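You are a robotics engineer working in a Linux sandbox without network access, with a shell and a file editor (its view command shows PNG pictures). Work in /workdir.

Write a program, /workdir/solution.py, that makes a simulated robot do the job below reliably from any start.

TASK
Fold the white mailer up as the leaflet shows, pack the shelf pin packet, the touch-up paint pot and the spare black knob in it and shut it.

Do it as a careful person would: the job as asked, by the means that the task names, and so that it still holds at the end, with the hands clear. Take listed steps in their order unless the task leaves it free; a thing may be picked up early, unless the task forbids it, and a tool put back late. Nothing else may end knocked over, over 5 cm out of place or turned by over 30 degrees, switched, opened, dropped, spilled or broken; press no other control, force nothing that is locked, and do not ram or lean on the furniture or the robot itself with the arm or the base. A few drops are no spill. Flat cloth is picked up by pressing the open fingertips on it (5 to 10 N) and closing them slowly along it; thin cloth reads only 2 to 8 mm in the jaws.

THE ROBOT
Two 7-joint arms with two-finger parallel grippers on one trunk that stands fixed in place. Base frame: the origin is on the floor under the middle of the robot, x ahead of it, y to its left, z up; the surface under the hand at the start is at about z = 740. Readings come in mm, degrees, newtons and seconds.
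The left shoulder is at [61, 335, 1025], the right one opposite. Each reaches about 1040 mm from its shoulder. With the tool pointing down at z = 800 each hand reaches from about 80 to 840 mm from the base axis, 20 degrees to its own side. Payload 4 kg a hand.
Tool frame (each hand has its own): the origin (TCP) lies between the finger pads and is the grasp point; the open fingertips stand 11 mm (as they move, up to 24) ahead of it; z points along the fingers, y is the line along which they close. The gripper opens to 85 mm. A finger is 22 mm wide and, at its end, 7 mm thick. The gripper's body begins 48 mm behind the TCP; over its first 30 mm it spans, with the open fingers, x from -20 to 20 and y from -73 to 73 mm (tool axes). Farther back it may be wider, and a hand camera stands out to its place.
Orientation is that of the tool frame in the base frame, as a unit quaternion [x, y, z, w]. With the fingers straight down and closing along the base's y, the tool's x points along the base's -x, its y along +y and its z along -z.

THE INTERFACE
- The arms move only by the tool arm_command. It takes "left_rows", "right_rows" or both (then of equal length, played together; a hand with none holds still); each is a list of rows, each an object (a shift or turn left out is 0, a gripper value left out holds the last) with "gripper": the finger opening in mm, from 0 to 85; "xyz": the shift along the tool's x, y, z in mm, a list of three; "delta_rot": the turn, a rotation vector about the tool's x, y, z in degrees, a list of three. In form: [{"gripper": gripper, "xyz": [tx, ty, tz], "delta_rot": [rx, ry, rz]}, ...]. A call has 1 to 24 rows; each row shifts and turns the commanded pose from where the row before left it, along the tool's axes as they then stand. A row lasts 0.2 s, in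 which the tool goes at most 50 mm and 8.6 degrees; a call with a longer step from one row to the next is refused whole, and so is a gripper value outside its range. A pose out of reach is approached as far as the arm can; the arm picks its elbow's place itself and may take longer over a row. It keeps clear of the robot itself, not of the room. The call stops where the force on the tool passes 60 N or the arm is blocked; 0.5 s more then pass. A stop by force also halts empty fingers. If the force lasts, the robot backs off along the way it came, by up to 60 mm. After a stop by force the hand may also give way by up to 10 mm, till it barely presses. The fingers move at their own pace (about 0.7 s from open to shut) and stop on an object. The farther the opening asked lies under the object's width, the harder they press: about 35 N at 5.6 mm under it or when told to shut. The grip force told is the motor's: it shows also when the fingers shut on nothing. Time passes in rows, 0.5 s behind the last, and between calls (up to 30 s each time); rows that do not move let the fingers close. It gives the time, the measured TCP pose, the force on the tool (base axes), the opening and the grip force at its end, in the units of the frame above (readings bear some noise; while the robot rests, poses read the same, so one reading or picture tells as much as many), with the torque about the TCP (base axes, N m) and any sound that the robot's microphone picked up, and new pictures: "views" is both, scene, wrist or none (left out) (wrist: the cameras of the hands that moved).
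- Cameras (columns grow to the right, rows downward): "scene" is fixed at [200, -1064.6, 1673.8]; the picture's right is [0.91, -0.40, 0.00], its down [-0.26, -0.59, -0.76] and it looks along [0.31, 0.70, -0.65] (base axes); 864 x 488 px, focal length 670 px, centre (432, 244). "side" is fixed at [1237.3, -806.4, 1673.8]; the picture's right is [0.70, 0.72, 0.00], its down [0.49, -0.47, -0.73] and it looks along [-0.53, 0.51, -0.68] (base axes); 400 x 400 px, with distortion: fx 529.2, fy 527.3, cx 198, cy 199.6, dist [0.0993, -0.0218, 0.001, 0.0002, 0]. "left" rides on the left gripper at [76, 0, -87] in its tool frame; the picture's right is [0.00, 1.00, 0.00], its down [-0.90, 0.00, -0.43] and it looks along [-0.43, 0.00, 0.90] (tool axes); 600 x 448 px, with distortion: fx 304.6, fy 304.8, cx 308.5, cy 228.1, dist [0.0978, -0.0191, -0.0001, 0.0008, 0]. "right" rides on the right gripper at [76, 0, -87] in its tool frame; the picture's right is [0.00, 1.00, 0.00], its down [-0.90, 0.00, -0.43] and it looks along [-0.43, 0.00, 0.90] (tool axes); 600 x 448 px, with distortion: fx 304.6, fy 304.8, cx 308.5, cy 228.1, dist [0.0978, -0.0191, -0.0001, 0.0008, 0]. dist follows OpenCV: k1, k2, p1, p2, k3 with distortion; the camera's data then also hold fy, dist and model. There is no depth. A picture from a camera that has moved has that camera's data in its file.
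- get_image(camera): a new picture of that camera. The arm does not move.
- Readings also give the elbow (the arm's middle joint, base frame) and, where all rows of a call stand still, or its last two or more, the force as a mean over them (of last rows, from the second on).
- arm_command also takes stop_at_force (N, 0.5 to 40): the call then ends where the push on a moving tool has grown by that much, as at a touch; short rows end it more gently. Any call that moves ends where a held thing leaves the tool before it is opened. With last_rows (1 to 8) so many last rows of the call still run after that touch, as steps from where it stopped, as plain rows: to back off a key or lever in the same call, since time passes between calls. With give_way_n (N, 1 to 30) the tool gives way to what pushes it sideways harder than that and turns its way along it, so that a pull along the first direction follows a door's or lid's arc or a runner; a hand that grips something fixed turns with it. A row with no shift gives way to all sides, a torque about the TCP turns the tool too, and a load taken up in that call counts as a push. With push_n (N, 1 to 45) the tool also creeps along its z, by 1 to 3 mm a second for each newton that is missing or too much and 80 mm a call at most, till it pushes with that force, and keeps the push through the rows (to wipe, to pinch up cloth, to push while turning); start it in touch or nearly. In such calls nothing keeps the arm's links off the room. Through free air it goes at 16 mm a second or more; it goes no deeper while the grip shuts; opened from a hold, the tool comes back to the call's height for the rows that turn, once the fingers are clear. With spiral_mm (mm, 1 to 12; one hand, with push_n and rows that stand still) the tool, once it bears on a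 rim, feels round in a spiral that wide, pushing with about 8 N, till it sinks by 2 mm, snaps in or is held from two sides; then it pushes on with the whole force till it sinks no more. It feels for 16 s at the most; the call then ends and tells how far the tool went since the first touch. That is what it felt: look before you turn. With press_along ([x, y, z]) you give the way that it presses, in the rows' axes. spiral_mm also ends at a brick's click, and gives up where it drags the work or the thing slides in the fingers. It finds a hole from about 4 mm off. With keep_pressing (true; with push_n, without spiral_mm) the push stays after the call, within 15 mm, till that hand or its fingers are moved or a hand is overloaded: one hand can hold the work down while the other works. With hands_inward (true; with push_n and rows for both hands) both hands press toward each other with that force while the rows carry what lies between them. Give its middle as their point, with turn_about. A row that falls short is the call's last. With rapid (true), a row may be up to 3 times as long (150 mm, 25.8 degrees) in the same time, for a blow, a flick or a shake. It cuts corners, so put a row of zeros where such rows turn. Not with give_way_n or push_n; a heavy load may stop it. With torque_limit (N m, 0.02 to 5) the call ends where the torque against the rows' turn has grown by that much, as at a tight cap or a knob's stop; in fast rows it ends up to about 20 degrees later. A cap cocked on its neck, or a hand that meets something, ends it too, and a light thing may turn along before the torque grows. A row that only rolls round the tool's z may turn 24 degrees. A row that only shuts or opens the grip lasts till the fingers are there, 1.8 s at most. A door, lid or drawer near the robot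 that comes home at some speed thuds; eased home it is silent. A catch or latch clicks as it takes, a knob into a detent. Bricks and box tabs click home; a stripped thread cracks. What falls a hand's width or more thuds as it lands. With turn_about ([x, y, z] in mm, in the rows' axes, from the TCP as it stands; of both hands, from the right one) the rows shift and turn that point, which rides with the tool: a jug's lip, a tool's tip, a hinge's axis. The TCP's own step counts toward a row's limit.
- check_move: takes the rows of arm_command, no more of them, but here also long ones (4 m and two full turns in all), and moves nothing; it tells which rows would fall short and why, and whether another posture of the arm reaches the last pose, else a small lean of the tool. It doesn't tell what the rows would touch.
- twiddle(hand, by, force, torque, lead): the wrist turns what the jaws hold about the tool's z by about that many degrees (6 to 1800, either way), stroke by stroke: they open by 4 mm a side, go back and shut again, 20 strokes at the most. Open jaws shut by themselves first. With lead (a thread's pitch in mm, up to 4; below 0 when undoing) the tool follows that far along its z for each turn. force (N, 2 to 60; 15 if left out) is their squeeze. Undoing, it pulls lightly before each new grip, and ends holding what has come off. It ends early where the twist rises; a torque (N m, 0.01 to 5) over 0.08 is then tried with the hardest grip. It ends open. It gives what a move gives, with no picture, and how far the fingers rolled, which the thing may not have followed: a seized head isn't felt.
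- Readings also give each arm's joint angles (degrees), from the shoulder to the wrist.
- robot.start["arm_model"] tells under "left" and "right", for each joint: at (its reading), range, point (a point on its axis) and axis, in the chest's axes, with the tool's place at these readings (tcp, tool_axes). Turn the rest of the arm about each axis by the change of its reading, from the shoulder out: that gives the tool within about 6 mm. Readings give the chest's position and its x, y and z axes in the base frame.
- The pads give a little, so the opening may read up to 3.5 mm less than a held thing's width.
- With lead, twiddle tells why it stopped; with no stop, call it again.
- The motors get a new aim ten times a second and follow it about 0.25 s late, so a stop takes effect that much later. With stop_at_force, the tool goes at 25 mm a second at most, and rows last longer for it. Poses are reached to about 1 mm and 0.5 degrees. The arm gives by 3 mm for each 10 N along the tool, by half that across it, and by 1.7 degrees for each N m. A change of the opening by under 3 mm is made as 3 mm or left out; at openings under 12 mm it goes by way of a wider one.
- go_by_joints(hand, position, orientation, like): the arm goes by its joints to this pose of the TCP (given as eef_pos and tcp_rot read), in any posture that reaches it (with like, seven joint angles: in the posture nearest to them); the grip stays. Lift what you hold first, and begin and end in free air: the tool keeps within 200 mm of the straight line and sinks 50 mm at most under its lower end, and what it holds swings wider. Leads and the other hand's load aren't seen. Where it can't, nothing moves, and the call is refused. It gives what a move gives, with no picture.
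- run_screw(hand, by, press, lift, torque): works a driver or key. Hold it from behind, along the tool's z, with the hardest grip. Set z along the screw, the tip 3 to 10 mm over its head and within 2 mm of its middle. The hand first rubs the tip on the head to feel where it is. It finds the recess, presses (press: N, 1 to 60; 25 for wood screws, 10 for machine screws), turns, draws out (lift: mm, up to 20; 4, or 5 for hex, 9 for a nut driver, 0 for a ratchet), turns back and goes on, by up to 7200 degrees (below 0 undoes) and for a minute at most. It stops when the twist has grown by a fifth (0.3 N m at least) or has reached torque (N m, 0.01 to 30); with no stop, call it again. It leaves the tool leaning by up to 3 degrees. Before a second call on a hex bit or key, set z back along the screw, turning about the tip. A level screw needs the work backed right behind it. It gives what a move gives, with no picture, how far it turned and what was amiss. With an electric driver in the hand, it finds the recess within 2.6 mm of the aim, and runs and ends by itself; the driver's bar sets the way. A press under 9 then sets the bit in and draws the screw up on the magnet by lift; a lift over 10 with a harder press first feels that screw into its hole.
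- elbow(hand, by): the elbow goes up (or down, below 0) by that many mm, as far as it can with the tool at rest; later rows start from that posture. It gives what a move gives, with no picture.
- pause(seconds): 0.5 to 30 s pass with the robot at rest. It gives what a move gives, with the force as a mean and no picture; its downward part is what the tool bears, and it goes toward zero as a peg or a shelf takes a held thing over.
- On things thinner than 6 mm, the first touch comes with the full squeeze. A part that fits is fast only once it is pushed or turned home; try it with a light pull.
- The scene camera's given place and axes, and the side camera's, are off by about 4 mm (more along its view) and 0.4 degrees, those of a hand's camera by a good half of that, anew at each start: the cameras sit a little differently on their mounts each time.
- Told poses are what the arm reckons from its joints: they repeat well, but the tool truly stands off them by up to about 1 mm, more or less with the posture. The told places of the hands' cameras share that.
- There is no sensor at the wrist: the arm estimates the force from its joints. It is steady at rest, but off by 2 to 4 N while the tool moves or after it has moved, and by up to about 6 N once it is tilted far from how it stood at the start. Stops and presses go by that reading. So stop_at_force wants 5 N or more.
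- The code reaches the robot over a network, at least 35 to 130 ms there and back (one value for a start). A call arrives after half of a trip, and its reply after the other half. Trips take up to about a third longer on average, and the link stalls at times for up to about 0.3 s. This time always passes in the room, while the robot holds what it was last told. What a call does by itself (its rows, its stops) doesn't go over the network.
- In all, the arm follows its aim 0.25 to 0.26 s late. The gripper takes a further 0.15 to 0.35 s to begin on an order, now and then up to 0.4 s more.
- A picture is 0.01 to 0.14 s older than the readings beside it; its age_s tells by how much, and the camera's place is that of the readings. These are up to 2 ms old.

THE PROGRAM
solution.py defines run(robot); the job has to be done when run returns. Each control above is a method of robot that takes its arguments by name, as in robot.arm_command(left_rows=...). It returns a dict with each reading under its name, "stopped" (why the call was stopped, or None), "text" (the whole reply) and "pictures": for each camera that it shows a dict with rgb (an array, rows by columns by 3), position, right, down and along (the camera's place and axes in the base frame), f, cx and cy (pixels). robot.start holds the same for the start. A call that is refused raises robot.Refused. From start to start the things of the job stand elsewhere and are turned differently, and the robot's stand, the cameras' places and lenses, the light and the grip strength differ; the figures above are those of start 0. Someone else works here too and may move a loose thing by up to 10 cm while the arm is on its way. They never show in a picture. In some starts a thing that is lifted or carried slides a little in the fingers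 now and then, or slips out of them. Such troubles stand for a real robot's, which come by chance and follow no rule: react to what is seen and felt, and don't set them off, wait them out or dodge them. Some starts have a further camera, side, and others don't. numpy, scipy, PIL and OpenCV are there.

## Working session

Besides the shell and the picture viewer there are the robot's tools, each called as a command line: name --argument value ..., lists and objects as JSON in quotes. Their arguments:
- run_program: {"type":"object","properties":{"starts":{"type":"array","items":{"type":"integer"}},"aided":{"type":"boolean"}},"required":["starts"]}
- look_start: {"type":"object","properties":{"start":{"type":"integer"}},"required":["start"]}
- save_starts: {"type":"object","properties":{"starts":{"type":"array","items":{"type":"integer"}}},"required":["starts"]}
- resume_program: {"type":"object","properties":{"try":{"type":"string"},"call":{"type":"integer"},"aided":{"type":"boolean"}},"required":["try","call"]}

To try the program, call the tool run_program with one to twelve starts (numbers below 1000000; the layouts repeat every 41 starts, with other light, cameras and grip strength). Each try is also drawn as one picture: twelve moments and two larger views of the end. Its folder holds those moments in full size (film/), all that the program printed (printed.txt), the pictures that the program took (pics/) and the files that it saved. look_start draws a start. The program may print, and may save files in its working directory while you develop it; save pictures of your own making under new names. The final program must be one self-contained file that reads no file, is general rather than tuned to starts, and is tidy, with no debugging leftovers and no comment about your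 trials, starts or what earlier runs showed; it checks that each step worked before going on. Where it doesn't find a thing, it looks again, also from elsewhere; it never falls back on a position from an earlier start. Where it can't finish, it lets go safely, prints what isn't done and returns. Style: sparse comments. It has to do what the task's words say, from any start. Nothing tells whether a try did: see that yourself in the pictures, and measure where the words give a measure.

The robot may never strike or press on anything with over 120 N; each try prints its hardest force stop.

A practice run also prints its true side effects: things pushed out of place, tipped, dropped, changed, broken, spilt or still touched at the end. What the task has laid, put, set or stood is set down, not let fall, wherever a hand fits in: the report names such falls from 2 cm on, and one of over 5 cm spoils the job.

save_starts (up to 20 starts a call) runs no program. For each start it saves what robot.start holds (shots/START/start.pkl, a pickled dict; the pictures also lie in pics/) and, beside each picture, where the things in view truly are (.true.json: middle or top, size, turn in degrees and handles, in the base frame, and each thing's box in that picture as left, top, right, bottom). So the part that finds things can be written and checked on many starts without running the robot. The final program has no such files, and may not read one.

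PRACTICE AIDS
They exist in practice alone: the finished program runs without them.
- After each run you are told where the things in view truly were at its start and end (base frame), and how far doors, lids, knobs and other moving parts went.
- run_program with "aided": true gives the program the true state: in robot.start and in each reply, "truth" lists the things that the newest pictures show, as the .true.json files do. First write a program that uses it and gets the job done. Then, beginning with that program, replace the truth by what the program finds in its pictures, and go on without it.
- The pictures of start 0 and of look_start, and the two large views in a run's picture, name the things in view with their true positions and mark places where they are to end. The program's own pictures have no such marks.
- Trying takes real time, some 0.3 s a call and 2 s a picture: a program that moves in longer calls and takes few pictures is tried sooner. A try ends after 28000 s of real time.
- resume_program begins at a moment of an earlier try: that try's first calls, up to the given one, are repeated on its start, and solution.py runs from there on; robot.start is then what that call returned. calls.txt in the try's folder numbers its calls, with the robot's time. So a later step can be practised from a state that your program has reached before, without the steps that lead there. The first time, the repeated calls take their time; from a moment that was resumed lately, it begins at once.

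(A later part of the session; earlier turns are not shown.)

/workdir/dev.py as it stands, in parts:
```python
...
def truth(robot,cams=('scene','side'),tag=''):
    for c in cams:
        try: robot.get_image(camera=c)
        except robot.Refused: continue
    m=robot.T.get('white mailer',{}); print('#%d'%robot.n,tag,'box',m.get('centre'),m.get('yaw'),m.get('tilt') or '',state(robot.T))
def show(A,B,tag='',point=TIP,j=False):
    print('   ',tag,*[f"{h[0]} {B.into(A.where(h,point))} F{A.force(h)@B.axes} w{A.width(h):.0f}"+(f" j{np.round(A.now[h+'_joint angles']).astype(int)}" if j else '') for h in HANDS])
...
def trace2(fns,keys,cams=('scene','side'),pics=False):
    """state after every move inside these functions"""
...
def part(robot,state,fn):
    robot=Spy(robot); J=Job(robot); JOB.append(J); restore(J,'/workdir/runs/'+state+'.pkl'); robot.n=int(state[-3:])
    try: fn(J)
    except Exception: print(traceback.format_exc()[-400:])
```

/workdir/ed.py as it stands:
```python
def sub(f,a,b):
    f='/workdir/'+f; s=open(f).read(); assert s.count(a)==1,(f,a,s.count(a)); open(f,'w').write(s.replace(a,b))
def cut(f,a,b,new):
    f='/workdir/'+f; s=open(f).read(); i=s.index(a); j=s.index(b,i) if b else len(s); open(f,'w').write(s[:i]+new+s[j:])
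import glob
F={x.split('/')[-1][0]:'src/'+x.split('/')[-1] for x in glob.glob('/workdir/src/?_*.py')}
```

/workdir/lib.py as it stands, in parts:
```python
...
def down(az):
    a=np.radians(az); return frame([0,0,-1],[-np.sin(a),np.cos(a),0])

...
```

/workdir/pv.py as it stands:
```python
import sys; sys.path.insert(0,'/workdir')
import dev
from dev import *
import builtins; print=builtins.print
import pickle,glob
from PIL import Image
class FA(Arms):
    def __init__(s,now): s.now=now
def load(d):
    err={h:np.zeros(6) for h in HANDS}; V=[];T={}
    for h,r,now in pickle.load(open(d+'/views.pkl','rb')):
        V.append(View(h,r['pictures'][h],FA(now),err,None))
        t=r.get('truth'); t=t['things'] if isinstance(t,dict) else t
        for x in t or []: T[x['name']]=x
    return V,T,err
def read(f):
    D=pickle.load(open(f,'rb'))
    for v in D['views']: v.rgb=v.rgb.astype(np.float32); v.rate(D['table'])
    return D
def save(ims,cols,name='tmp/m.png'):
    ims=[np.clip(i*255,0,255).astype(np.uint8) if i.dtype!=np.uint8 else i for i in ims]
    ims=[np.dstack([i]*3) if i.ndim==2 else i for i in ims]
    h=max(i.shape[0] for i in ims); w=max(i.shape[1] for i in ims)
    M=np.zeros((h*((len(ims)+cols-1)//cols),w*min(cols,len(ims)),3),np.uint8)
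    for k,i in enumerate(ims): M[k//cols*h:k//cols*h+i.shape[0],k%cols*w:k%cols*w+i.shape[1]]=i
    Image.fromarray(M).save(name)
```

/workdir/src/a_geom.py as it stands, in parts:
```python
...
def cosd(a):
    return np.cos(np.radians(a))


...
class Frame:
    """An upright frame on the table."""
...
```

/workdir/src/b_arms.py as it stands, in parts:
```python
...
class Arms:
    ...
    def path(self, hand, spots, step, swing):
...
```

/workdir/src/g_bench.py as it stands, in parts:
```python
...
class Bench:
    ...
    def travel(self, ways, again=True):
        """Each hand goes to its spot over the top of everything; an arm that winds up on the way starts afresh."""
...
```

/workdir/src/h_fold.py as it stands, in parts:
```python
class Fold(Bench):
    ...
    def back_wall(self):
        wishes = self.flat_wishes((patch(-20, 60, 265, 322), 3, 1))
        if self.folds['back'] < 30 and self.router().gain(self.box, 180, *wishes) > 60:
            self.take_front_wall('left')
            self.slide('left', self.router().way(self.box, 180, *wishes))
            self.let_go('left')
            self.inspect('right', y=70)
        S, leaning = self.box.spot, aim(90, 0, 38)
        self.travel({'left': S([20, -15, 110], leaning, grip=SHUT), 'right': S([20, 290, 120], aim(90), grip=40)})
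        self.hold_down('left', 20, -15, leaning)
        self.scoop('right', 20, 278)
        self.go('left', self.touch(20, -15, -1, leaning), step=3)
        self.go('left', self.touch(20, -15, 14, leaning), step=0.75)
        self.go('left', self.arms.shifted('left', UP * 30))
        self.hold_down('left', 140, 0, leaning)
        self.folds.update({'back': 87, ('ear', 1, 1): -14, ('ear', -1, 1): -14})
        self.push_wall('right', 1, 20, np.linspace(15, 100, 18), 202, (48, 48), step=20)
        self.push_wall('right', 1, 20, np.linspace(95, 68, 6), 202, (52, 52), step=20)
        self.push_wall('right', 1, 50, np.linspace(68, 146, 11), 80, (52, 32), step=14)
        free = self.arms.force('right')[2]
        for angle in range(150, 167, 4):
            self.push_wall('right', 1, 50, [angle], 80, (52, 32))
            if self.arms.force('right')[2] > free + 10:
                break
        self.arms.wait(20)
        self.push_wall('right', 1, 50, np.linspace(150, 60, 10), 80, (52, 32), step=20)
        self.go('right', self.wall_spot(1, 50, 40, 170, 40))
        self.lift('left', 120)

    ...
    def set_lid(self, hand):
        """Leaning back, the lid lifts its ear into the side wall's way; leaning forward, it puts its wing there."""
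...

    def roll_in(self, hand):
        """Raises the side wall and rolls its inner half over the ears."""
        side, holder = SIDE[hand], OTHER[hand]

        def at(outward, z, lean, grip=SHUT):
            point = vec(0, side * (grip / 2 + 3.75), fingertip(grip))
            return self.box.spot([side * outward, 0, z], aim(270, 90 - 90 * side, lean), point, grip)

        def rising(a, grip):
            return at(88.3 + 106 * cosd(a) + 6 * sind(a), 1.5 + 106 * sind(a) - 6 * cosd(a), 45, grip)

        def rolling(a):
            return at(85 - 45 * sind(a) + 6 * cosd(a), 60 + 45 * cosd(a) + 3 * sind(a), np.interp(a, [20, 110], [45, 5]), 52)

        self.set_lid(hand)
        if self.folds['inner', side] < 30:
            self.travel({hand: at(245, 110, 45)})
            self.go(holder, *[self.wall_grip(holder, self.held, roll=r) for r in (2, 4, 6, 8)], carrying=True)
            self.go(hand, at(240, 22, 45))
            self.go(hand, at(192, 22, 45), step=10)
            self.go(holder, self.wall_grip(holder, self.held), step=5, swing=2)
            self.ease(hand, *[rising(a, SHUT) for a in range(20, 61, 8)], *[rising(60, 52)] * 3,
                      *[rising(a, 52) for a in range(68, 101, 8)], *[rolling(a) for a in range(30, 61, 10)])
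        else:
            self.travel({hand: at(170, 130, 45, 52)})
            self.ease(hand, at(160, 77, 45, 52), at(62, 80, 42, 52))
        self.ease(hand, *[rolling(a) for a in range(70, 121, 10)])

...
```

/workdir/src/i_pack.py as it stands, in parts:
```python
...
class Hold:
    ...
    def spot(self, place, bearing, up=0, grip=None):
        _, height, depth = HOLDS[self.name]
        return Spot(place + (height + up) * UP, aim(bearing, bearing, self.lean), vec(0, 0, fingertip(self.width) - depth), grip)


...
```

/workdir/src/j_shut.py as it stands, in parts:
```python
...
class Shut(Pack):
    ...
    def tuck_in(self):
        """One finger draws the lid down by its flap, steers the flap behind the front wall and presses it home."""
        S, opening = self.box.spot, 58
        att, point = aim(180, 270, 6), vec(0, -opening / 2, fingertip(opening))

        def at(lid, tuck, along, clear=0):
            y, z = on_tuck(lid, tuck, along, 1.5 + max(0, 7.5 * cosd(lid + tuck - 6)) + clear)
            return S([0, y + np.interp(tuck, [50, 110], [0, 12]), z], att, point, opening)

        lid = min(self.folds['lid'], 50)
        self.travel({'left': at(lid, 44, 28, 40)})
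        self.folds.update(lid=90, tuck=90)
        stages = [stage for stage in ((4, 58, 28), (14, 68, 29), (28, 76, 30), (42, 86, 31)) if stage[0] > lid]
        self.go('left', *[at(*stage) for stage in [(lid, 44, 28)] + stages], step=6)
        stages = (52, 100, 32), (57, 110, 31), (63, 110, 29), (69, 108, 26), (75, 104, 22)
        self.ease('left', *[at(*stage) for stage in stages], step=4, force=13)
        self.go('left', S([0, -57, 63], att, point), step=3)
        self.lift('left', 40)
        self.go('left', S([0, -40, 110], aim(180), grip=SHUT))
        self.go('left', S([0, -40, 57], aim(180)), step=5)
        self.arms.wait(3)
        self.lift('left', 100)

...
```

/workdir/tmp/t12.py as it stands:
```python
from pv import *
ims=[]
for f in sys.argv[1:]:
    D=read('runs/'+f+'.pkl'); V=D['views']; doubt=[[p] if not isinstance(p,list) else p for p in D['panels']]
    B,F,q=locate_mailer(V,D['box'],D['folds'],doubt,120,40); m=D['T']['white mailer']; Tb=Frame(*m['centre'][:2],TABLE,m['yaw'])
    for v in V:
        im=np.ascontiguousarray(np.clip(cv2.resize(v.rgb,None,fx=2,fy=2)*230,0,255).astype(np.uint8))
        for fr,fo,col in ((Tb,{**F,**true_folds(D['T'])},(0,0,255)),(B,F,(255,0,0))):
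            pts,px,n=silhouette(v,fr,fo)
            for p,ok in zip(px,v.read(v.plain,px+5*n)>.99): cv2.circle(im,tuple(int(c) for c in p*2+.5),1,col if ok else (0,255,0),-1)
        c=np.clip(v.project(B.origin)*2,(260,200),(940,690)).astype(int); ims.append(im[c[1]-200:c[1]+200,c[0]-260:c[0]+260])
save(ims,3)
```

View /workdir/tmp/m.png

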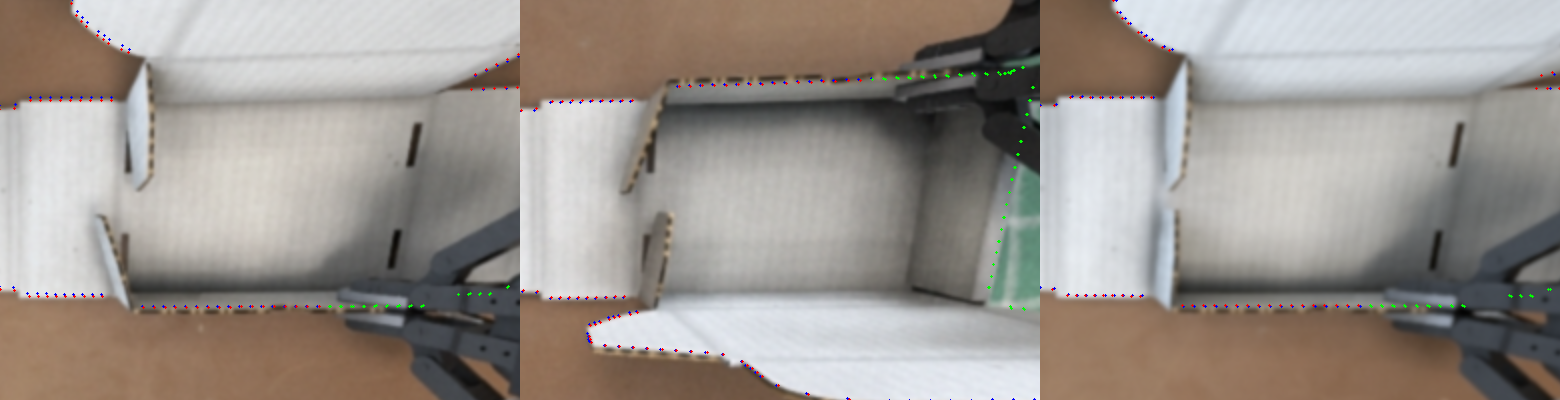

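resume_program --try "085_start15" --call 149 --aided true

```text
start 15: the program ran to its end; ended at 387 s after 75 calls; force stops 0; side effects: spares box front is still touched; picture: runs/088_start15/film.png
truly, at the start (base frame, mm): white mailer middle [604.0, -167.0, 741.0], turned -22.0 degrees; shelf pin packet middle [481.0, 112.0, 750.0], turned 40.0 degrees; white mailer inside top [605.0, -163.0, 743.0], turned -22.0 degrees; touch-up paint pot middle [748.0, 147.0, 755.0], turned 157.0 degrees; spare black knob middle [582.0, 145.0, 752.0], turned 88.0 degrees; white mailer left front ear middle [470.0, -203.0, 741.0], turned to -0.0 degrees (shut 90.0, open 0.0); white mailer left outer wall middle [495.0, -122.0, 741.0], turned to -0.0 degrees (shut 90.0, open 0.0); white mailer front wall middle [571.0, -246.0, 741.0], turned to 0.0 degrees (shut 90.0, open 0.0); white mailer left wall top middle [464.0, -109.0, 741.0], turned to -0.0 degrees (shut 90.0, open 0.0); white mailer left inner wall middle [434.0, -97.0, 741.0], turned to -0.0 degrees (shut 90.0, open 0.0); white mailer left back ear middle [534.0, -47.0, 741.0], turned to 0.0 degrees (shut 90.0, open 0.0); white mailer back wall middle [636.0, -87.0, 741.0], turned to -0.0 degrees (shut 90.0, open 0.0); white mailer right front ear middle [673.0, -287.0, 741.0], turned to -0.0 degrees (shut 90.0, open 0.0); white mailer right outer wall middle [713.0, -212.0, 741.0], turned to -0.0 degrees (shut 90.0, open 0.0); white mailer left lid wing middle [578.0, 29.0, 741.0], turned to 0.0 degrees (shut 90.0, open 0.0); white mailer right back ear middle [737.0, -131.0, 741.0], turned to 0.0 degrees (shut 90.0, open 0.0)
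truly, at the end (base frame, mm): white mailer middle [550.0, -164.0, 742.0], turned 90.0 degrees; shelf pin packet middle [481.0, 112.0, 750.0], turned 40.0 degrees; white mailer inside top [546.0, -164.0, 743.0], turned 90.0 degrees; touch-up paint pot middle [748.0, 147.0, 755.0], turned 157.0 degrees; spare black knob middle [582.0, 145.0, 752.0], turned 88.0 degrees; white mailer right front ear middle [615.0, -55.0, 770.0], turned to -20.6 degrees (shut 90.0, open 0.0); white mailer front wall middle [607.0, -164.0, 771.0], turned to 89.8 degrees (shut 90.0, open 0.0); white mailer right outer wall middle [549.0, -46.0, 742.0], turned to 0.4 degrees (shut 90.0, open 0.0); white mailer left inner wall middle [552.0, -347.0, 742.0], turned to 0.0 degrees (shut 90.0, open 0.0); white mailer left wall top middle [551.0, -315.0, 742.0], turned to 0.5 degrees (shut 90.0, open 0.0); white mailer left outer wall middle [551.0, -282.0, 742.0], turned to 0.0 degrees (shut 90.0, open 0.0); white mailer back wall middle [490.0, -165.0, 771.0], turned to 83.5 degrees (shut 90.0, open 0.0); white mailer left front ear middle [582.0, -248.0, 770.0], turned to 91.5 degrees (shut 90.0, open 0.0); white mailer right back ear middle [480.0, -57.0, 768.0], turned to -23.5 degrees (shut 90.0, open 0.0); white mailer left lid wing middle [482.0, -263.0, 856.0], turned to 0.4 degrees (shut 90.0, open 0.0); white mailer right lid wing middle [480.0, -66.0, 856.0], turned to 0.5 degrees (shut 90.0, open 0.0)
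truly, parts that move: white mailer left front ear turns from 90 (shut) to 0 (open) degrees: -0 at the start, -41.4 to 154.7 on the way, 91.5 at the end; white mailer left outer wall turns from 90 (shut) to 0 (open) degrees: -0 at the start, -0.1 to 1.5 on the way, 0 at the end; white mailer front wall turns from 90 (shut) to 0 (open) degrees: 0 at the start, 0 to 150.1 on the way, 89.8 at the end; white mailer left wall top turns from 90 (shut) to 0 (open) degrees: -0 at the start, -0 to 1.1 on the way, 0.5 at the end; white mailer left inner wall turns from 90 (shut) to 0 (open) degrees: -0 at the start, -0 to 0.1 on the way, 0 at the end; white mailer left back ear turns from 90 (shut) to 0 (open) degrees: 0 at the start, -45.2 to 0.5 on the way, -23.5 at the end; white mailer back wall turns from 90 (shut) to 0 (open) degrees: -0 at the start, -0 to 152.3 on the way, 83.5 at the end; white mailer right front ear turns from 90 (shut) to 0 (open) degrees: -0 at the start, -41.4 to 0.3 on the way, -20.6 at the end
```

```bash
cd /workdir && ./L | cut -c1-300
```

```text
  S#154 206 pt [-119.5 -105.4   18.7] F [-1.  3.  0.] box [-0.4 -2.   2. ] 0  e--=-21
  S#157 207 pt [-105.7  -93.1   18.5] F [-0.  2. -0.] box [-0.4 -2.   2. ] 0  e--=-21
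  S#160 207 pt [-115.5  -75.6   18.6] F [-1.  2. -1.] box [-0.4 -1.   2. ] 0  e--=-3
  S#163 207 pt [-119.  -69.   18.] F [-1.  2. -0.] box [-0.4 -2.   2. ] 0  e--=7 e-+=-24
  S#166 207 pt [-121.   -61.9   18.3] F [-1.  3. -1.] box [-0.4 -1.   2. ] 0  e--=15 e-+=-24
  S#169 207 pt [-120.6  -52.9   18.1] F [-1.  2. -0.] box [-0.4 -1.   2. ] 0  e--=27 e-+=-24
  S#172 207 pt [-119.2  -44.6   18.3] F [-1.  2.  0.] box [ 0.6 -1.   2. ] 0  e--=39 e-+=-24
  S#175 207 pt [-114.   -37.    18.8] F [-1.  2. -0.] box [-0.4 -2.   2. ] 0  e--=54 e-+=-24
  S#178 207 pt [-108.4  -30.4   18.3] F [-2.  2. -1.] box [-0.4 -1.   2. ] 0  e--=67 e-+=-24
  S#181 207 pt [-100.3  -25.7   17.6] F [-2.  3. -0.] box [-0.4 -2.   2. ] 0  e--=80 e-+=-24
  S#184 207 pt [-90.9 -23.   18.4] F [-2.  3. -1.] box [-0.4 -2.   2. ] 0  e--=95 e-+=-24
  S#187 207 pt [-84.6 -20.8  18.7] F [-2.  2. -1.] box [-0.4 -2.   2. ] 0  e--=106 e-+=-24
  S#190 207 pt [-77.7 -21.9  18. ] F [-2.  4. -0.] box [-0.4 -2.   2. ] 0  e--=117 e-+=-24
  S#193 207 pt [-70.2 -23.7  19. ] F [-1.  4. -1.] box [-0.4 -2.   2. ] 1  e--=130 e-+=-24
  S#196 207 pt [-62.5 -27.3  19.1] F [-1.  4. -2.] box [-0.4 -2.   2. ] 1  e--=143 e-+=-24
  S#199 207 pt [-56.7 -32.5  19. ] F [-1.  4. -0.] box [-0.4 -2.   2. ] 1  e--=155 e-+=-24
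  S#203 210 pt [-64.1 -27.1  19.4] F [-1.  4.  0.] box [-0.4 -2.   2. ] 1  e--=141 e-+=-24
  S#206 210 pt [-72.2 -23.5  18.9] F [-1.  1. -1.] box [-0.4 -2.   2. ] 1  e--=127 e-+=-24
  S#209 210 pt [-80.  -21.2  18.7] F [-0.  3. -2.] box [-0.4 -2.   2. ] 0  e--=114 e-+=-24
  S#212 210 pt [-88.6 -22.   17.9] F [-1.  2. -0.] box [-0.4 -2.   2. ] 0  e--=100 e-+=-24
  S#215 210 pt [-97.  -24.   18.3] F [-0.  2.  0.] box [-0.4 -2.   2. ] 0  e--=92 e-+=-24
  S#218 210 pt [-106.2  -29.2   18.9] F [-1.  3. -0.] box [-0.4 -2.   2. ] 0  e--=92 e-+=-24
  S#221 211 pt [-201.8  -31.4   96.9] F [-1.  2. -1.] box [-0.4 -2.   2. ] 0  e--=92 e-+=-24
#224  box [550.0, -164.0, 742.0] 90.0  bw=84 fw=90 Lbe=-24 Lfe=92 Rbe=-24 Rfe=-21
```

```bash
cd /workdir && ./R - <<'E'
from ed import *
sub(F['h'],"""    def roll_in(self, hand):
""","""    def square_ears(self, hand):
        \"\"\"An ear that stands out, even a little, pins the side wall down.\"\"\"
        def at(outward, z):
            bearing = 90 - 90 * SIDE[hand]
            return self.box.spot([SIDE[hand] * outward, 0, z], aim(bearing, bearing, 45), grip=26)

        self.travel({hand: at(200, 100)})
        self.go(hand, at(135, 22))
        self.go(hand, at(84, 22), at(120, 22), step=10)
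        self.go(hand, at(210, 100))

    def roll_in(self, hand):
""")
sub(F['h'],"""        self.set_lid(hand)
        if self.folds['inner', side] < 30:
""","""        self.set_lid(hand)
        if self.folds['inner', side] < 30:
            self.square_ears(hand)
""")
E
sed -n 6,10p runs/085_start4/log.txt; sed -n 92,131p runs/085_start4/calls.txt | awk '{printf "%s:%.1f ",$1,$2-p; p=$2}'; echo;  sed -n 7,10p runs/085_start6/log.txt; sed -n 92,134p runs/085_start6/calls.txt | awk '{printf "%s:%.1f ",$1,$2-p; p=$2}'; echo;  sed -n 134,175p runs/085_start6/calls.txt | awk '{printf "%s:%.1f ",$1,$2-p; p=$2}'
```

```text
#51 lay_out 537,-174,-179 q0.92 | err [-1.5 -1.2 -0.3] 
#78 stands 539,-164,-179 q0.92 front=90 | err [-1.5 -2.5 -0.2] fw=89 Rfe=-20
#90 back_wall 549,-138,180 q0.94 | err [-1.2 -2.  -0.3] 
#131 stands 553,-117,-180 q1.00 back=8 | err [-0.3 -0.1 -0.5] Lfe=-20
#171 stands 556,-100,-179 q0.85 back=92 | err [-0.2 -0.5  0.2] bw=89 Lbe=-13 lid=7 Rbe=-13
92:211.7 93:1.1 94:1.4 95:1.1 96:1.0 97:0.9 98:1.0 99:1.3 100:5.3 101:4.2 102:2.1 103:1.6 104:4.5 105:1.5 106:2.5 107:2.1 108:1.1 109:1.0 110:0.9 111:0.8 112:4.3 113:1.8 114:4.5 115:0.7 116:0.7 117:0.8 118:0.7 119:0.8 120:20.6 121:2.7 122:1.9 123:1.2 124:1.1 125:1.6 126:5.4 127:4.5 128:4.3 129:1.0 130:0.1 131:0.1 
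#80 stands 487,-69,-178 q0.96 front=80 | err [-1.5 -1.1  0.4] fw=81
#93 back_wall 497,-37,-180 q0.80 | err [0.1 0.4 0. ] 
#134 stands 503,-11,180 q0.98 back=7 | err [ 0.4  0.4 -0.1] 
#175 stands 506,-1,-179 q0.91 back=92 | err [-0.4 -0.2  0.3] bw=93 fw=79 Lbe=-28 Rbe=-28
92:215.9 93:0.2 94:5.5 95:0.9 96:1.2 97:1.3 98:1.2 99:0.9 100:1.0 101:1.0 102:1.3 103:5.4 104:4.1 105:2.2 106:2.4 107:5.1 108:1.4 109:0.8 110:2.3 111:1.3 112:1.2 113:1.0 114:0.9 115:4.4 116:1.7 117:4.3 118:0.8 119:0.7 120:0.8 121:0.7 122:0.8 123:20.5 124:2.8 125:1.3 126:1.1 127:1.3 128:2.3 129:5.5 130:4.0 131:3.7 132:1.0 133:0.1 134:0.1 
134:316.4 135:4.2 136:1.9 137:1.4 138:1.1 139:1.0 140:0.9 141:1.0 142:1.3 143:5.4 144:4.1 145:2.9 146:1.6 147:1.5 148:3.5 149:0.8 150:1.7 151:1.4 152:1.1 153:1.0 154:0.9 155:1.0 156:2.0 157:3.7 158:1.9 159:4.4 160:1.4 161:0.8 162:0.8 163:20.5 164:1.6 165:2.2 166:1.9 167:1.1 168:1.2 169:2.3 170:5.3 171:4.5 172:3.5 173:1.1 174:0.1 175:0.1 
```

```bash
cd /workdir && cat > solution.py <<'E'
import sys; sys.path.insert(0,'/workdir'); import dev
def run(robot):
    dev.AIDED=1; dev.VERBOSE=1; dev.trace2(('back_wall',),['back','lid','tuck','front'])
    def f(J):
        J.router=lambda: type('R',(),{'gain':lambda *a:0})()
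        def stop(*a,**k): raise Exception('stop')
        J.push_wall=stop
        J.back_wall()
    dev.part(robot,'085_start4/state_090',f)
E
```

```text
(no output)
```

resume_program --try "085_start4" --call 90 --aided true

```text
start 4: the program ran to its end; ended at 249 s after 64 calls; force stops 0; side effects: spares box flap is still touched; spares box right inner is still touched; picture: runs/089_start4/film.png
truly, at the start (base frame, mm): white mailer middle [540.0, -238.0, 741.0], turned -75.0 degrees; shelf pin packet middle [557.0, 98.0, 750.0], turned 0.0 degrees; white mailer inside top [543.0, -237.0, 743.0], turned -75.0 degrees; touch-up paint pot middle [454.0, 49.0, 755.0], turned 115.0 degrees; spare black knob middle [519.0, 27.0, 752.0], turned -64.0 degrees; white mailer right front ear middle [487.0, -367.0, 741.0], turned to -0.0 degrees (shut 90.0, open 0.0); white mailer front wall middle [457.0, -261.0, 741.0], turned to 0.0 degrees (shut 90.0, open 0.0); white mailer right outer wall middle [571.0, -352.0, 741.0], turned to -0.0 degrees (shut 90.0, open 0.0); white mailer left inner wall middle [491.0, -62.0, 741.0], turned to 0.0 degrees (shut 90.0, open 0.0); white mailer right wall top middle [579.0, -384.0, 741.0], turned to 0.0 degrees (shut 90.0, open 0.0); white mailer right inner wall middle [588.0, -415.0, 741.0], turned to 0.0 degrees (shut 90.0, open 0.0); white mailer left wall top middle [500.0, -93.0, 741.0], turned to 0.0 degrees (shut 90.0, open 0.0); white mailer left back ear middle [592.0, -110.0, 741.0], turned to 0.0 degrees (shut 90.0, open 0.0); white mailer right back ear middle [650.0, -322.0, 741.0], turned to 0.0 degrees (shut 90.0, open 0.0); white mailer left outer wall middle [508.0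, -124.0, 741.0], turned to -0.0 degrees (shut 90.0, open 0.0); white mailer left front ear middle [429.0, -155.0, 741.0], turned to -0.0 degrees (shut 90.0, open 0.0)
truly, at the end (base frame, mm): white mailer middle [553.0, -125.0, 742.0], turned -180.0 degrees; shelf pin packet middle [557.0, 98.0, 750.0], turned 0.0 degrees; white mailer inside top [553.0, -129.0, 744.0], turned -180.0 degrees; touch-up paint pot middle [454.0, 49.0, 755.0], turned 115.0 degrees; spare black knob middle [519.0, 27.0, 752.0], turned -64.0 degrees; white mailer right wall top middle [402.0, -126.0, 741.0], turned to -0.0 degrees (shut 90.0, open 0.0); white mailer right inner wall middle [370.0, -127.0, 741.0], turned to 0.5 degrees (shut 90.0, open 0.0); white mailer tuck flap middle [555.0, -373.0, 777.0], turned to 1.6 degrees (shut 90.0, open 0.0); white mailer right outer wall middle [435.0, -126.0, 742.0], turned to -0.2 degrees (shut 90.0, open 0.0); white mailer right back ear middle [444.0, -211.0, 745.0], turned to 0.5 degrees (shut 90.0, open 0.0); white mailer right front ear middle [444.0, -60.0, 770.0], turned to -19.6 degrees (shut 90.0, open 0.0); white mailer lid middle [554.0, -294.0, 760.0], turned to 5.4 degrees (shut 90.0, open 0.0); white mailer right lid wing middle [455.0, -296.0, 760.0], turned to 0.6 degrees (shut 90.0, open 0.0); white mailer left lid wing middle [653.0, -295.0, 761.0], turned to 0.5 degrees (shut 90.0, open 0.0); white mailer front wall middle [553.0, -68.0, 771.0], turned to 88.3 degrees (shut 90.0, open 0.0); white mailer back wall middle [554.0, -211.0, 745.0], turned to 6.3 degrees (shut 90.0, open 0.0)
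truly, parts that move: white mailer right front ear turns from 90 (shut) to 0 (open) degrees: -0 at the start, -39.7 to 0.6 on the way, -19.6 at the end; white mailer front wall turns from 90 (shut) to 0 (open) degrees: 0 at the start, 0 to 149.7 on the way, 88.3 at the end; white mailer right outer wall turns from 90 (shut) to 0 (open) degrees: -0 at the start, -0.3 to 1.5 on the way, -0.2 at the end; white mailer left inner wall turns from 90 (shut) to 0 (open) degrees: 0 at the start, 0 to 0.1 on the way, 0.1 at the end; white mailer right wall top turns from 90 (shut) to 0 (open) degrees: 0 at the start, 0 to 0.1 on the way, -0 at the end; white mailer right inner wall turns from 90 (shut) to 0 (open) degrees: 0 at the start, 0 to 0.5 on the way, 0.5 at the end; white mailer left wall top turns from 90 (shut) to 0 (open) degrees: 0 at the start, 0 to 1.1 on the way, 0.5 at the end; white mailer left back ear turns from 90 (shut) to 0 (open) degrees: 0 at the start, 0 to 0.3 on the way, 0.3 at the end
```

```bash
cd /workdir && ./L | cut -c1-200 | head -24
```

```text
 T#92 back_w 133 box [-1 -2  2] 0  back=0 lid=0 tuck=1 front=89
 T#96 back_w 133 l[ 23.  -15.  109.5] F[ 1  2 -1] w4.0 r[ 20.5 290.5 121.2] F[ 1 -1  1] w40.0 box [-1 -2  2] 0  back=0 lid=0 tuck=1 front=89
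 T#99 back_w 134 l[ 23.  -14.6  29.8] F[1 2 1] w4.0 box [-1 -2  2] 0  back=0 lid=0 tuck=1 front=89
 T#102 back_w 134 l[ 23.3 -15.2  10.9] F[0 1 3] w4.0 box [-1 -2  2] 0  back=0 lid=0 tuck=1 front=89
 T#105 back_w 134 l[ 23.5 -14.8   6.3] F[3 0 7] w3.7 box [-2 -2  1] 0  back=0 lid=0 tuck=1 front=89
 T#108 back_w 134 l[ 24.1 -13.6   4. ] F[ 4 -1 11] w4.3 box [-4 -1  1] 0  back=0 lid=0 tuck=1 front=89
 T#111 back_w 134 l[ 24.1 -13.6   3.9] F[ 6 -2 17] w4.3 box [-4 -1  1] 0  back=0 lid=0 tuck=1 front=89
 T#114 back_w 134 l[ 24.  -13.6   3.9] F[ 8 -5 23] w4.7 box [-4 -1  1] 0  back=0 lid=0 tuck=1 front=89
 T#117 back_w 134 l[ 24.  -13.5   3.8] F[ 9 -6 26] w4.7 box [-4 -1  1] 0  back=0 lid=0 tuck=1 front=89
   bear left 24 mm 2 -> 26 N
 T#120 back_w 135 r[ 22.1 301.8  11.4] F[ 1 -1  1] w40.0 box [-4  0  1] 0  back=0 lid=-0 tuck=1 front=89
 T#124 back_w 135 r[ 20.9 271.5  10.1] F[ 0  0 -2] w40.0 box [-5  0  1] 0  back=5 lid=4 tuck=1 front=89
 T#127 back_w 135 r[ 20.7 256.5  22.8] F[ 1  0 -2] w0.9 box [-5  0  1] 0  back=8 lid=6 tuck=2 front=89
 T#130 back_w 136 l[ 22.8 -14.7   4.9] F[0 1 4] w4.0 box [-5 -2  2] 0  back=7 lid=6 tuck=2 front=88
 T#133 back_w 137 l[ 22.  -15.3  19.6] F[1 2 0] w4.0 box [-2 -5  6] 0 5 back=3 lid=3 tuck=2 front=88
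 T#136 back_w 138 l[ 22.5 -15.   49.8] F[0 0 1] w4.0 box [-2 -6  6] 0 5 back=2 lid=2 tuck=2 front=88
 T#139 back_w 139 l[142.8  -1.2  31. ] F[-1  1  0] w4.0 box [ -3 -10   6] 0 5 back=2 lid=2 tuck=2 front=88
 T#142 back_w 139 l[142.1  -0.8  12.8] F[-1  0  2] w4.0 box [ -3 -13   5] 0 4 back=3 lid=2 tuck=2 front=88
 T#145 back_w 139 l[143.   -0.5   6.2] F[0 0 6] w3.7 box [ -3 -13   2] 0  back=6 lid=5 tuck=2 front=88
 T#148 back_w 139 l[144.8   0.    4. ] F[ 3  0 11] w4.0 box [ -3 -13   2] 0  back=6 lid=5 tuck=2 front=88
 T#151 back_w 139 l[144.6   0.2   3.7] F[ 3 -2 16] w4.3 box [ -4 -13   2] 0  back=6 lid=5 tuck=2 front=88
 T#154 back_w 139 l[144.7   0.2   3.7] F[ 5 -5 24] w4.7 box [ -4 -13   2] 0  back=6 lid=5 tuck=2 front=88
   bear left 22 mm 2 -> 24 N
ck_wall()
```

```bash
cd /workdir && ./R - <<'E'
from ed import *
sub(F['h'],"np.linspace(15, 100, 18), 202,","np.linspace(12, 100, 18), 188,")
sub(F['h'],"np.linspace(95, 68, 6), 202,","np.linspace(95, 68, 6), 188,")
E
tail -9 runs/085_start2/log.txt;  sed -n 360,385p runs/085_start2/calls.txt | awk '{printf "%s:%.1f ",$1,$2-p; p=$2}'
cat > solution.py <<'E'
import sys; sys.path.insert(0,'/workdir'); import dev
def run(robot):
    def f(J):
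        J.box=dev.Frame(J.box.origin[0],-80,740,180); A=J.arms; dev.show(A,J.box); dev.truth(J.robot,('scene','side','right','left'))
    dev.part(robot,'085_start2/state_360',f)
E
```

```text
    changed 1906
#359 look_inside 472,-166,-179 q1.00 | err [-0.8 -1.7 -0.1] 
    changed 1234
#395 stands 470,-78,-180 q0.82 lid=52 | err [-1.   2.9  0.4] bw=91 lid=52 tuck=52
#402 stands 470,-78,-180 q0.99 lid=52 | err [-0.8  2.8  0.2] 
#429 stands 470,-64,-180 q0.97 lid=92 | err [-0.7  0.5  0.1] lid=92
DONE 431
#433 end box [471.0, -65.0, 741.0] -180.0  
END tuck=52 t+=81 i+=98
360:881.8 361:1.9 362:3.6 363:3.1 364:2.4 365:1.6 366:4.0 367:7.6 368:1.8 369:1.2 370:1.9 371:2.3 372:5.4 373:1.2 374:4.0 375:1.8 376:1.1 377:0.8 378:0.9 379:1.4 380:2.8 381:3.7 382:1.1 383:1.0 384:1.2 385:2.6 
```

```bash
cd /workdir && sed -i 's/state_360/state_359/' solution.py
```

```text
(no output)
```

resume_program --try "085_start2" --call 374 --aided true

```text
start 2: the program ran to its end; ended at 924 s after 4 calls; force stops 0; side effects: spares box back is still touched; spares box lid is still touched; spares box flap is still touched; picture: runs/090_start2/film.png
truly, at the start (base frame, mm): white mailer middle [562.0, -134.0, 741.0], turned -174.0 degrees; shelf pin packet middle [538.0, 90.0, 750.0], turned -59.0 degrees; white mailer inside top [562.0, -138.0, 743.0], turned -174.0 degrees; touch-up paint pot middle [400.0, 88.0, 755.0], turned 150.0 degrees; spare black knob middle [443.0, 25.0, 752.0], turned -95.0 degrees; white mailer right back ear middle [462.0, -230.0, 741.0], turned to 0.0 degrees (shut 90.0, open 0.0); white mailer back wall middle [571.0, -220.0, 741.0], turned to -0.0 degrees (shut 90.0, open 0.0); white mailer right lid wing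 middle [483.0, -315.0, 741.0], turned to 0.0 degrees (shut 90.0, open 0.0); white mailer right outer wall middle [445.0, -147.0, 741.0], turned to -0.0 degrees (shut 90.0, open 0.0); white mailer right wall top middle [412.0, -150.0, 741.0], turned to 0.0 degrees (shut 90.0, open 0.0); white mailer lid middle [581.0, -303.0, 741.0], turned to -0.0 degrees (shut 90.0, open 0.0); white mailer right inner wall middle [380.0, -154.0, 741.0], turned to 0.0 degrees (shut 90.0, open 0.0); white mailer right front ear middle [444.0, -62.0, 741.0], turned to -0.0 degrees (shut 90.0, open 0.0); white mailer tuck flap middle [589.0, -384.0, 741.0], turned to -0.0 degrees (shut 90.0, open 0.0); white mailer left back ear middle [680.0, -206.0, 741.0], turned to 0.0 degrees (shut 90.0, open 0.0); white mailer front wall middle [553.0, -49.0, 741.0], turned to 0.0 degrees (shut 90.0, open 0.0)
truly, at the end (base frame, mm): white mailer middle [473.0, -82.0, 741.0], turned -180.0 degrees; shelf pin packet middle [470.0, -108.0, 753.0], turned -90.0 degrees; white mailer inside top [473.0, -86.0, 743.0], turned -180.0 degrees; touch-up paint pot middle [498.0, -62.0, 758.0], turned 150.0 degrees; spare black knob middle [443.0, -61.0, 755.0], turned -97.0 degrees; white mailer lid middle [473.0, -88.0, 827.0], turned to 60.3 degrees (shut 90.0, open 0.0); white mailer back wall middle [473.0, -137.0, 771.0], turned to 91.3 degrees (shut 90.0, open 0.0); white mailer tuck flap middle [473.0, -41.0, 827.0], turned to 120.8 degrees (shut 90.0, open 0.0); white mailer front wall middle [473.0, -25.0, 771.0], turned to 90.2 degrees (shut 90.0, open 0.0); white mailer left lid wing middle [549.0, -77.0, 808.0], turned to 91.9 degrees (shut 90.0, open 0.0); white mailer right lid wing middle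 [397.0, -77.0, 808.0], turned to 92.4 degrees (shut 90.0, open 0.0); white mailer left wall top middle [558.0, -81.0, 800.0], turned to 90.7 degrees (shut 90.0, open 0.0); white mailer right wall top middle [388.0, -82.0, 801.0], turned to 80.9 degrees (shut 90.0, open 0.0); white mailer left back ear middle [558.0, -112.0, 769.0], turned to 89.5 degrees (shut 90.0, open 0.0); white mailer right back ear middle [388.0, -113.0, 769.0], turned to 89.6 degrees (shut 90.0, open 0.0); white mailer left inner wall middle [554.0, -81.0, 771.0], turned to 88.6 degrees (shut 90.0, open 0.0)
truly, parts that move: white mailer right back ear turns from 90 (shut) to 0 (open) degrees: 0 at the start, -54.2 to 172 on the way, 89.6 at the end; white mailer back wall turns from 90 (shut) to 0 (open) degrees: -0 at the start, -0 to 154.8 on the way, 91.3 at the end; white mailer right lid wing turns from 90 (shut) to 0 (open) degrees: 0 at the start, -15.2 to 156.6 on the way, 92.4 at the end; white mailer right outer wall turns from 90 (shut) to 0 (open) degrees: -0 at the start, -0.3 to 90.5 on the way, 89.6 at the end; white mailer right wall top turns from 90 (shut) to 0 (open) degrees: 0 at the start, -0.6 to 98.6 on the way, 80.9 at the end; white mailer lid turns from 90 (shut) to 0 (open) degrees: -0 at the start, -4.7 to 60.3 on the way, 60.3 at the end; white mailer right inner wall turns from 90 (shut) to 0 (open) degrees: 0 at the start, 0 to 109.7 on the way, 98.3 at the end; white mailer right front ear turns from 90 (shut) to 0 (open) degrees: -0 at the start, -41.4 to 151.7 on the way, 89.5 at the end
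```

```bash
cd /workdir && ./L | cut -c1-300; ./M -c 2 -s 1 'runs/090*/pics/*right.png' 'runs/090*/pics/*left.png' 'runs/090*/pics/*scene.png' 'runs/090*/pics/*side.png'
```

```text
     l [-1.2 -9.3 73.2] F[ 1.5 -2.1 10.7] w59 r [-0.9 59.6 27.8] F[-3.   3.7 -2.1] w76
#363  box [473.0, -82.0, 741.0] -180.0  bw=91 fw=90 Lbe=90 Liw=89 Llidwing=92 Lwt=91 lid=60 Rbe=90 Riw=98 Rlidwing=92 Rwt=81 tuck=121
4 (1728, 976)
```

View /workdir/tmp/m.png

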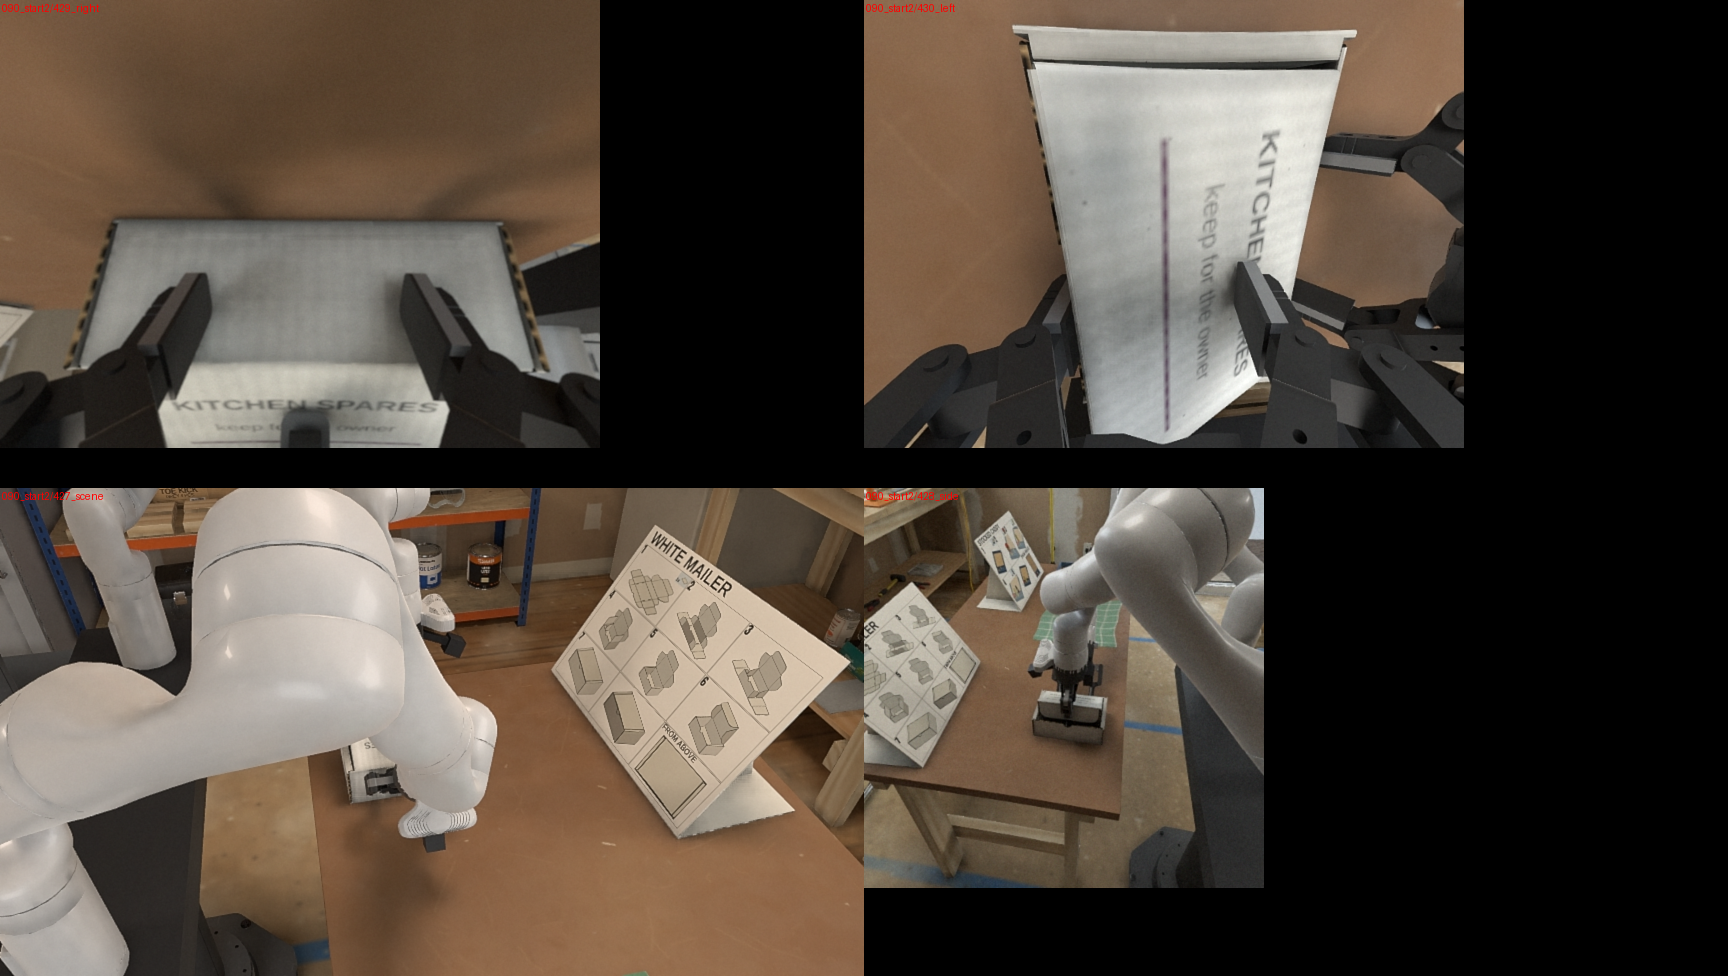

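```bash
cd /workdir && ./R - <<'E'
from ed import *
sub(F['j'],'''"""One finger draws the lid down by its flap, steers the flap behind the front wall and presses it home."""
        S, opening = self.box.spot, 58
        att, point = aim(180, 270, 6), vec''','''"""One finger steers the flap behind the front wall while the other presses the lid down."""
        S, opening, lean = self.box.spot, 43, 15
        att, point = aim(180, 270, lean), vec''')
sub(F['j'],"cosd(lid + tuck - 6)","cosd(lid + tuck - lean)")
sub(F['j'],"[0, 12])","[0, 8])")
sub(F['j'],"force=13","force=16")
E
./D "dev.AIDED=1; dev.stepwise('tuck_in',cams=('side',)); dev.drive(robot, 10, '085_start2/state_359', tries=1)"
```

```text
(no output)
```

resume_program --try "085_start2" --call 359 --aided true

```text
start 2: the program ran to its end; ended at 982 s after 69 calls; force stops 0; side effects: none; picture: runs/091_start2/film.png
truly, at the start (base frame, mm): white mailer middle [562.0, -134.0, 741.0], turned -174.0 degrees; shelf pin packet middle [538.0, 90.0, 750.0], turned -59.0 degrees; white mailer inside top [562.0, -138.0, 743.0], turned -174.0 degrees; touch-up paint pot middle [400.0, 88.0, 755.0], turned 150.0 degrees; spare black knob middle [443.0, 25.0, 752.0], turned -95.0 degrees; white mailer right back ear middle [462.0, -230.0, 741.0], turned to 0.0 degrees (shut 90.0, open 0.0); white mailer back wall middle [571.0, -220.0, 741.0], turned to -0.0 degrees (shut 90.0, open 0.0); white mailer right lid wing middle [483.0, -315.0, 741.0], turned to 0.0 degrees (shut 90.0, open 0.0); white mailer right outer wall middle [445.0, -147.0, 741.0], turned to -0.0 degrees (shut 90.0, open 0.0); white mailer right wall top middle [412.0, -150.0, 741.0], turned to 0.0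 degrees (shut 90.0, open 0.0); white mailer lid middle [581.0, -303.0, 741.0], turned to -0.0 degrees (shut 90.0, open 0.0); white mailer right inner wall middle [380.0, -154.0, 741.0], turned to 0.0 degrees (shut 90.0, open 0.0); white mailer right front ear middle [444.0, -62.0, 741.0], turned to -0.0 degrees (shut 90.0, open 0.0); white mailer tuck flap middle [589.0, -384.0, 741.0], turned to -0.0 degrees (shut 90.0, open 0.0); white mailer left back ear middle [680.0, -206.0, 741.0], turned to 0.0 degrees (shut 90.0, open 0.0); white mailer front wall middle [553.0, -49.0, 741.0], turned to 0.0 degrees (shut 90.0, open 0.0)
truly, at the end (base frame, mm): white mailer middle [472.0, -76.0, 741.0], turned -180.0 degrees; shelf pin packet middle [469.0, -103.0, 753.0], turned -90.0 degrees; white mailer inside top [472.0, -80.0, 743.0], turned -180.0 degrees; touch-up paint pot middle [497.0, -56.0, 758.0], turned 151.0 degrees; spare black knob middle [441.0, -56.0, 755.0], turned -97.0 degrees; green cloth middle [526.0, -649.0, 741.0], its own corners [[365.0, -839.0, 741.0], [670.0, -837.0, 741.0], [677.0, -472.0, 741.0], [371.0, -474.0, 741.0]], 100% lying open
truly, parts that move: white mailer right back ear turns from 90 (shut) to 0 (open) degrees: 0 at the start, -54.2 to 172 on the way, 89.6 at the end; white mailer back wall turns from 90 (shut) to 0 (open) degrees: -0 at the start, -0 to 154.8 on the way, 91 at the end; white mailer right lid wing turns from 90 (shut) to 0 (open) degrees: 0 at the start, -15.2 to 156.6 on the way, 92.4 at the end; white mailer right outer wall turns from 90 (shut) to 0 (open) degrees: -0 at the start, -0.3 to 90.5 on the way, 89.6 at the end; white mailer right wall top turns from 90 (shut) to 0 (open) degrees: 0 at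 the start, -0.6 to 98.6 on the way, 80.9 at the end; white mailer lid turns from 90 (shut) to 0 (open) degrees: -0 at the start, -4.7 to 91.4 on the way, 91.4 at the end; white mailer right inner wall turns from 90 (shut) to 0 (open) degrees: 0 at the start, 0 to 109.7 on the way, 98.3 at the end; white mailer right front ear turns from 90 (shut) to 0 (open) degrees: -0 at the start, -41.4 to 151.7 on the way, 89.5 at the end
```

```bash
cd /workdir && ./L | cut -c1-200
```

```text
  S#373 47 pt [ -0.2  42.1 197. ] F [1. 1. 1.] box [-0.8 -0.   1. ] 0  lid=0 tuck=44
  S#375 47 pt [ -0.2  27.6 190.4] F [-1.  1.  2.] box [-0.8 -0.   1. ] 0  lid=5 tuck=49
  S#377 47 pt [  0.5   4.1 176.9] F [-1.  2.  2.] box [-0.8 -0.   1. ] 0  lid=13 tuck=60
  S#379 47 pt [  0.3 -22.1 153.9] F [-1.  1.  2.] box [-0.8 -0.   1. ] 0  lid=28 tuck=71
  S#381 47 pt [  0.5 -39.1 127. ] F [ 1. -2.  5.] box [-0.8  1.   1. ] 0  lid=42 tuck=80
  S#383 49 pt [ -0.2 -43.7 103. ] F [ 1. -4.  4.] box [-0.8  2.   1. ] 0  lid=53 tuck=97
  S#385 49 pt [ -0.3 -40.2  92.7] F [ 0. -4.  5.] box [-0.8  2.   1. ] 0  lid=57 tuck=112
  S#387 49 pt [ -0.1 -42.1  82.8] F [ 0. -5.  4.] box [-0.8  2.   1. ] 0  lid=63 tuck=113
  S#389 49 pt [ -0.  -45.1  75.2] F [-0. -3.  3.] box [-0.8  2.   1. ] 0  lid=67 tuck=110
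  S#391 49 pt [ -0.3 -46.4  70.6] F [-0. -2.  4.] box [-0.8  2.   1. ] 0  lid=70 tuck=108
  S#393 50 pt [  1.  -57.4  64.9] F [1. 3. 2.] box [ 0.2 -4.   1. ] 0  lid=76 tuck=101
  S#395 51 pt [  0.8 -42.7 106.8] F [-0.  0.  0.] box [ 0.2 -4.   1. ] 0  lid=76 tuck=101
  S#397 51 pt [  0.1 -42.9 146.6] F [ 0.  1. -1.] box [ 0.2 -4.   1. ] 0  lid=76 tuck=101
  S#399 52 pt [  0.9 -40.5 110.8] F [-0. -0.  0.] box [ 0.2 -4.   1. ] 0  lid=76 tuck=101
  S#401 53 pt [  0.3 -40.5  58.9] F [1. 0. 3.] box [ 0.2 -4.   1. ] 0  lid=91 tuck=88
  S#404 55 pt [  1.2 -40.3  97.2] F [ 1. -0. -0.] box [ 0.2 -4.   1. ] 0  lid=91 tuck=88
  S#406 55 pt [  0.4 -40.1 198.1] F [ 1.  1. -0.] box [ 0.2 -4.   1. ] 0  lid=91 tuck=88
#417 stands 471,-74,-180 q0.90 lid=78 | err [-1.1  2.3  0.1] bw=91 fw=89 Lbe=90 Lfe=90 Liw=89 Llidwing=92 Low=90 Lwt=91 lid=91 Rbe=90 Rfe=90 Riw=98 Rlidwing=92 Row=90 Rwt=81 tuck=88
#424 stands 471,-74,-180 q0.72 lid=92 | err [-1.3  1.8  0.1] 
DONE 426
#428 end box [472.0, -76.0, 741.0] -180.0  
END t+=81 i+=98
```

```bash
cd /workdir && ./R tmp/t12.py 091_start2/read_417 085_start2/read_395 085_start1/read_493
```

```text
(no output)
```

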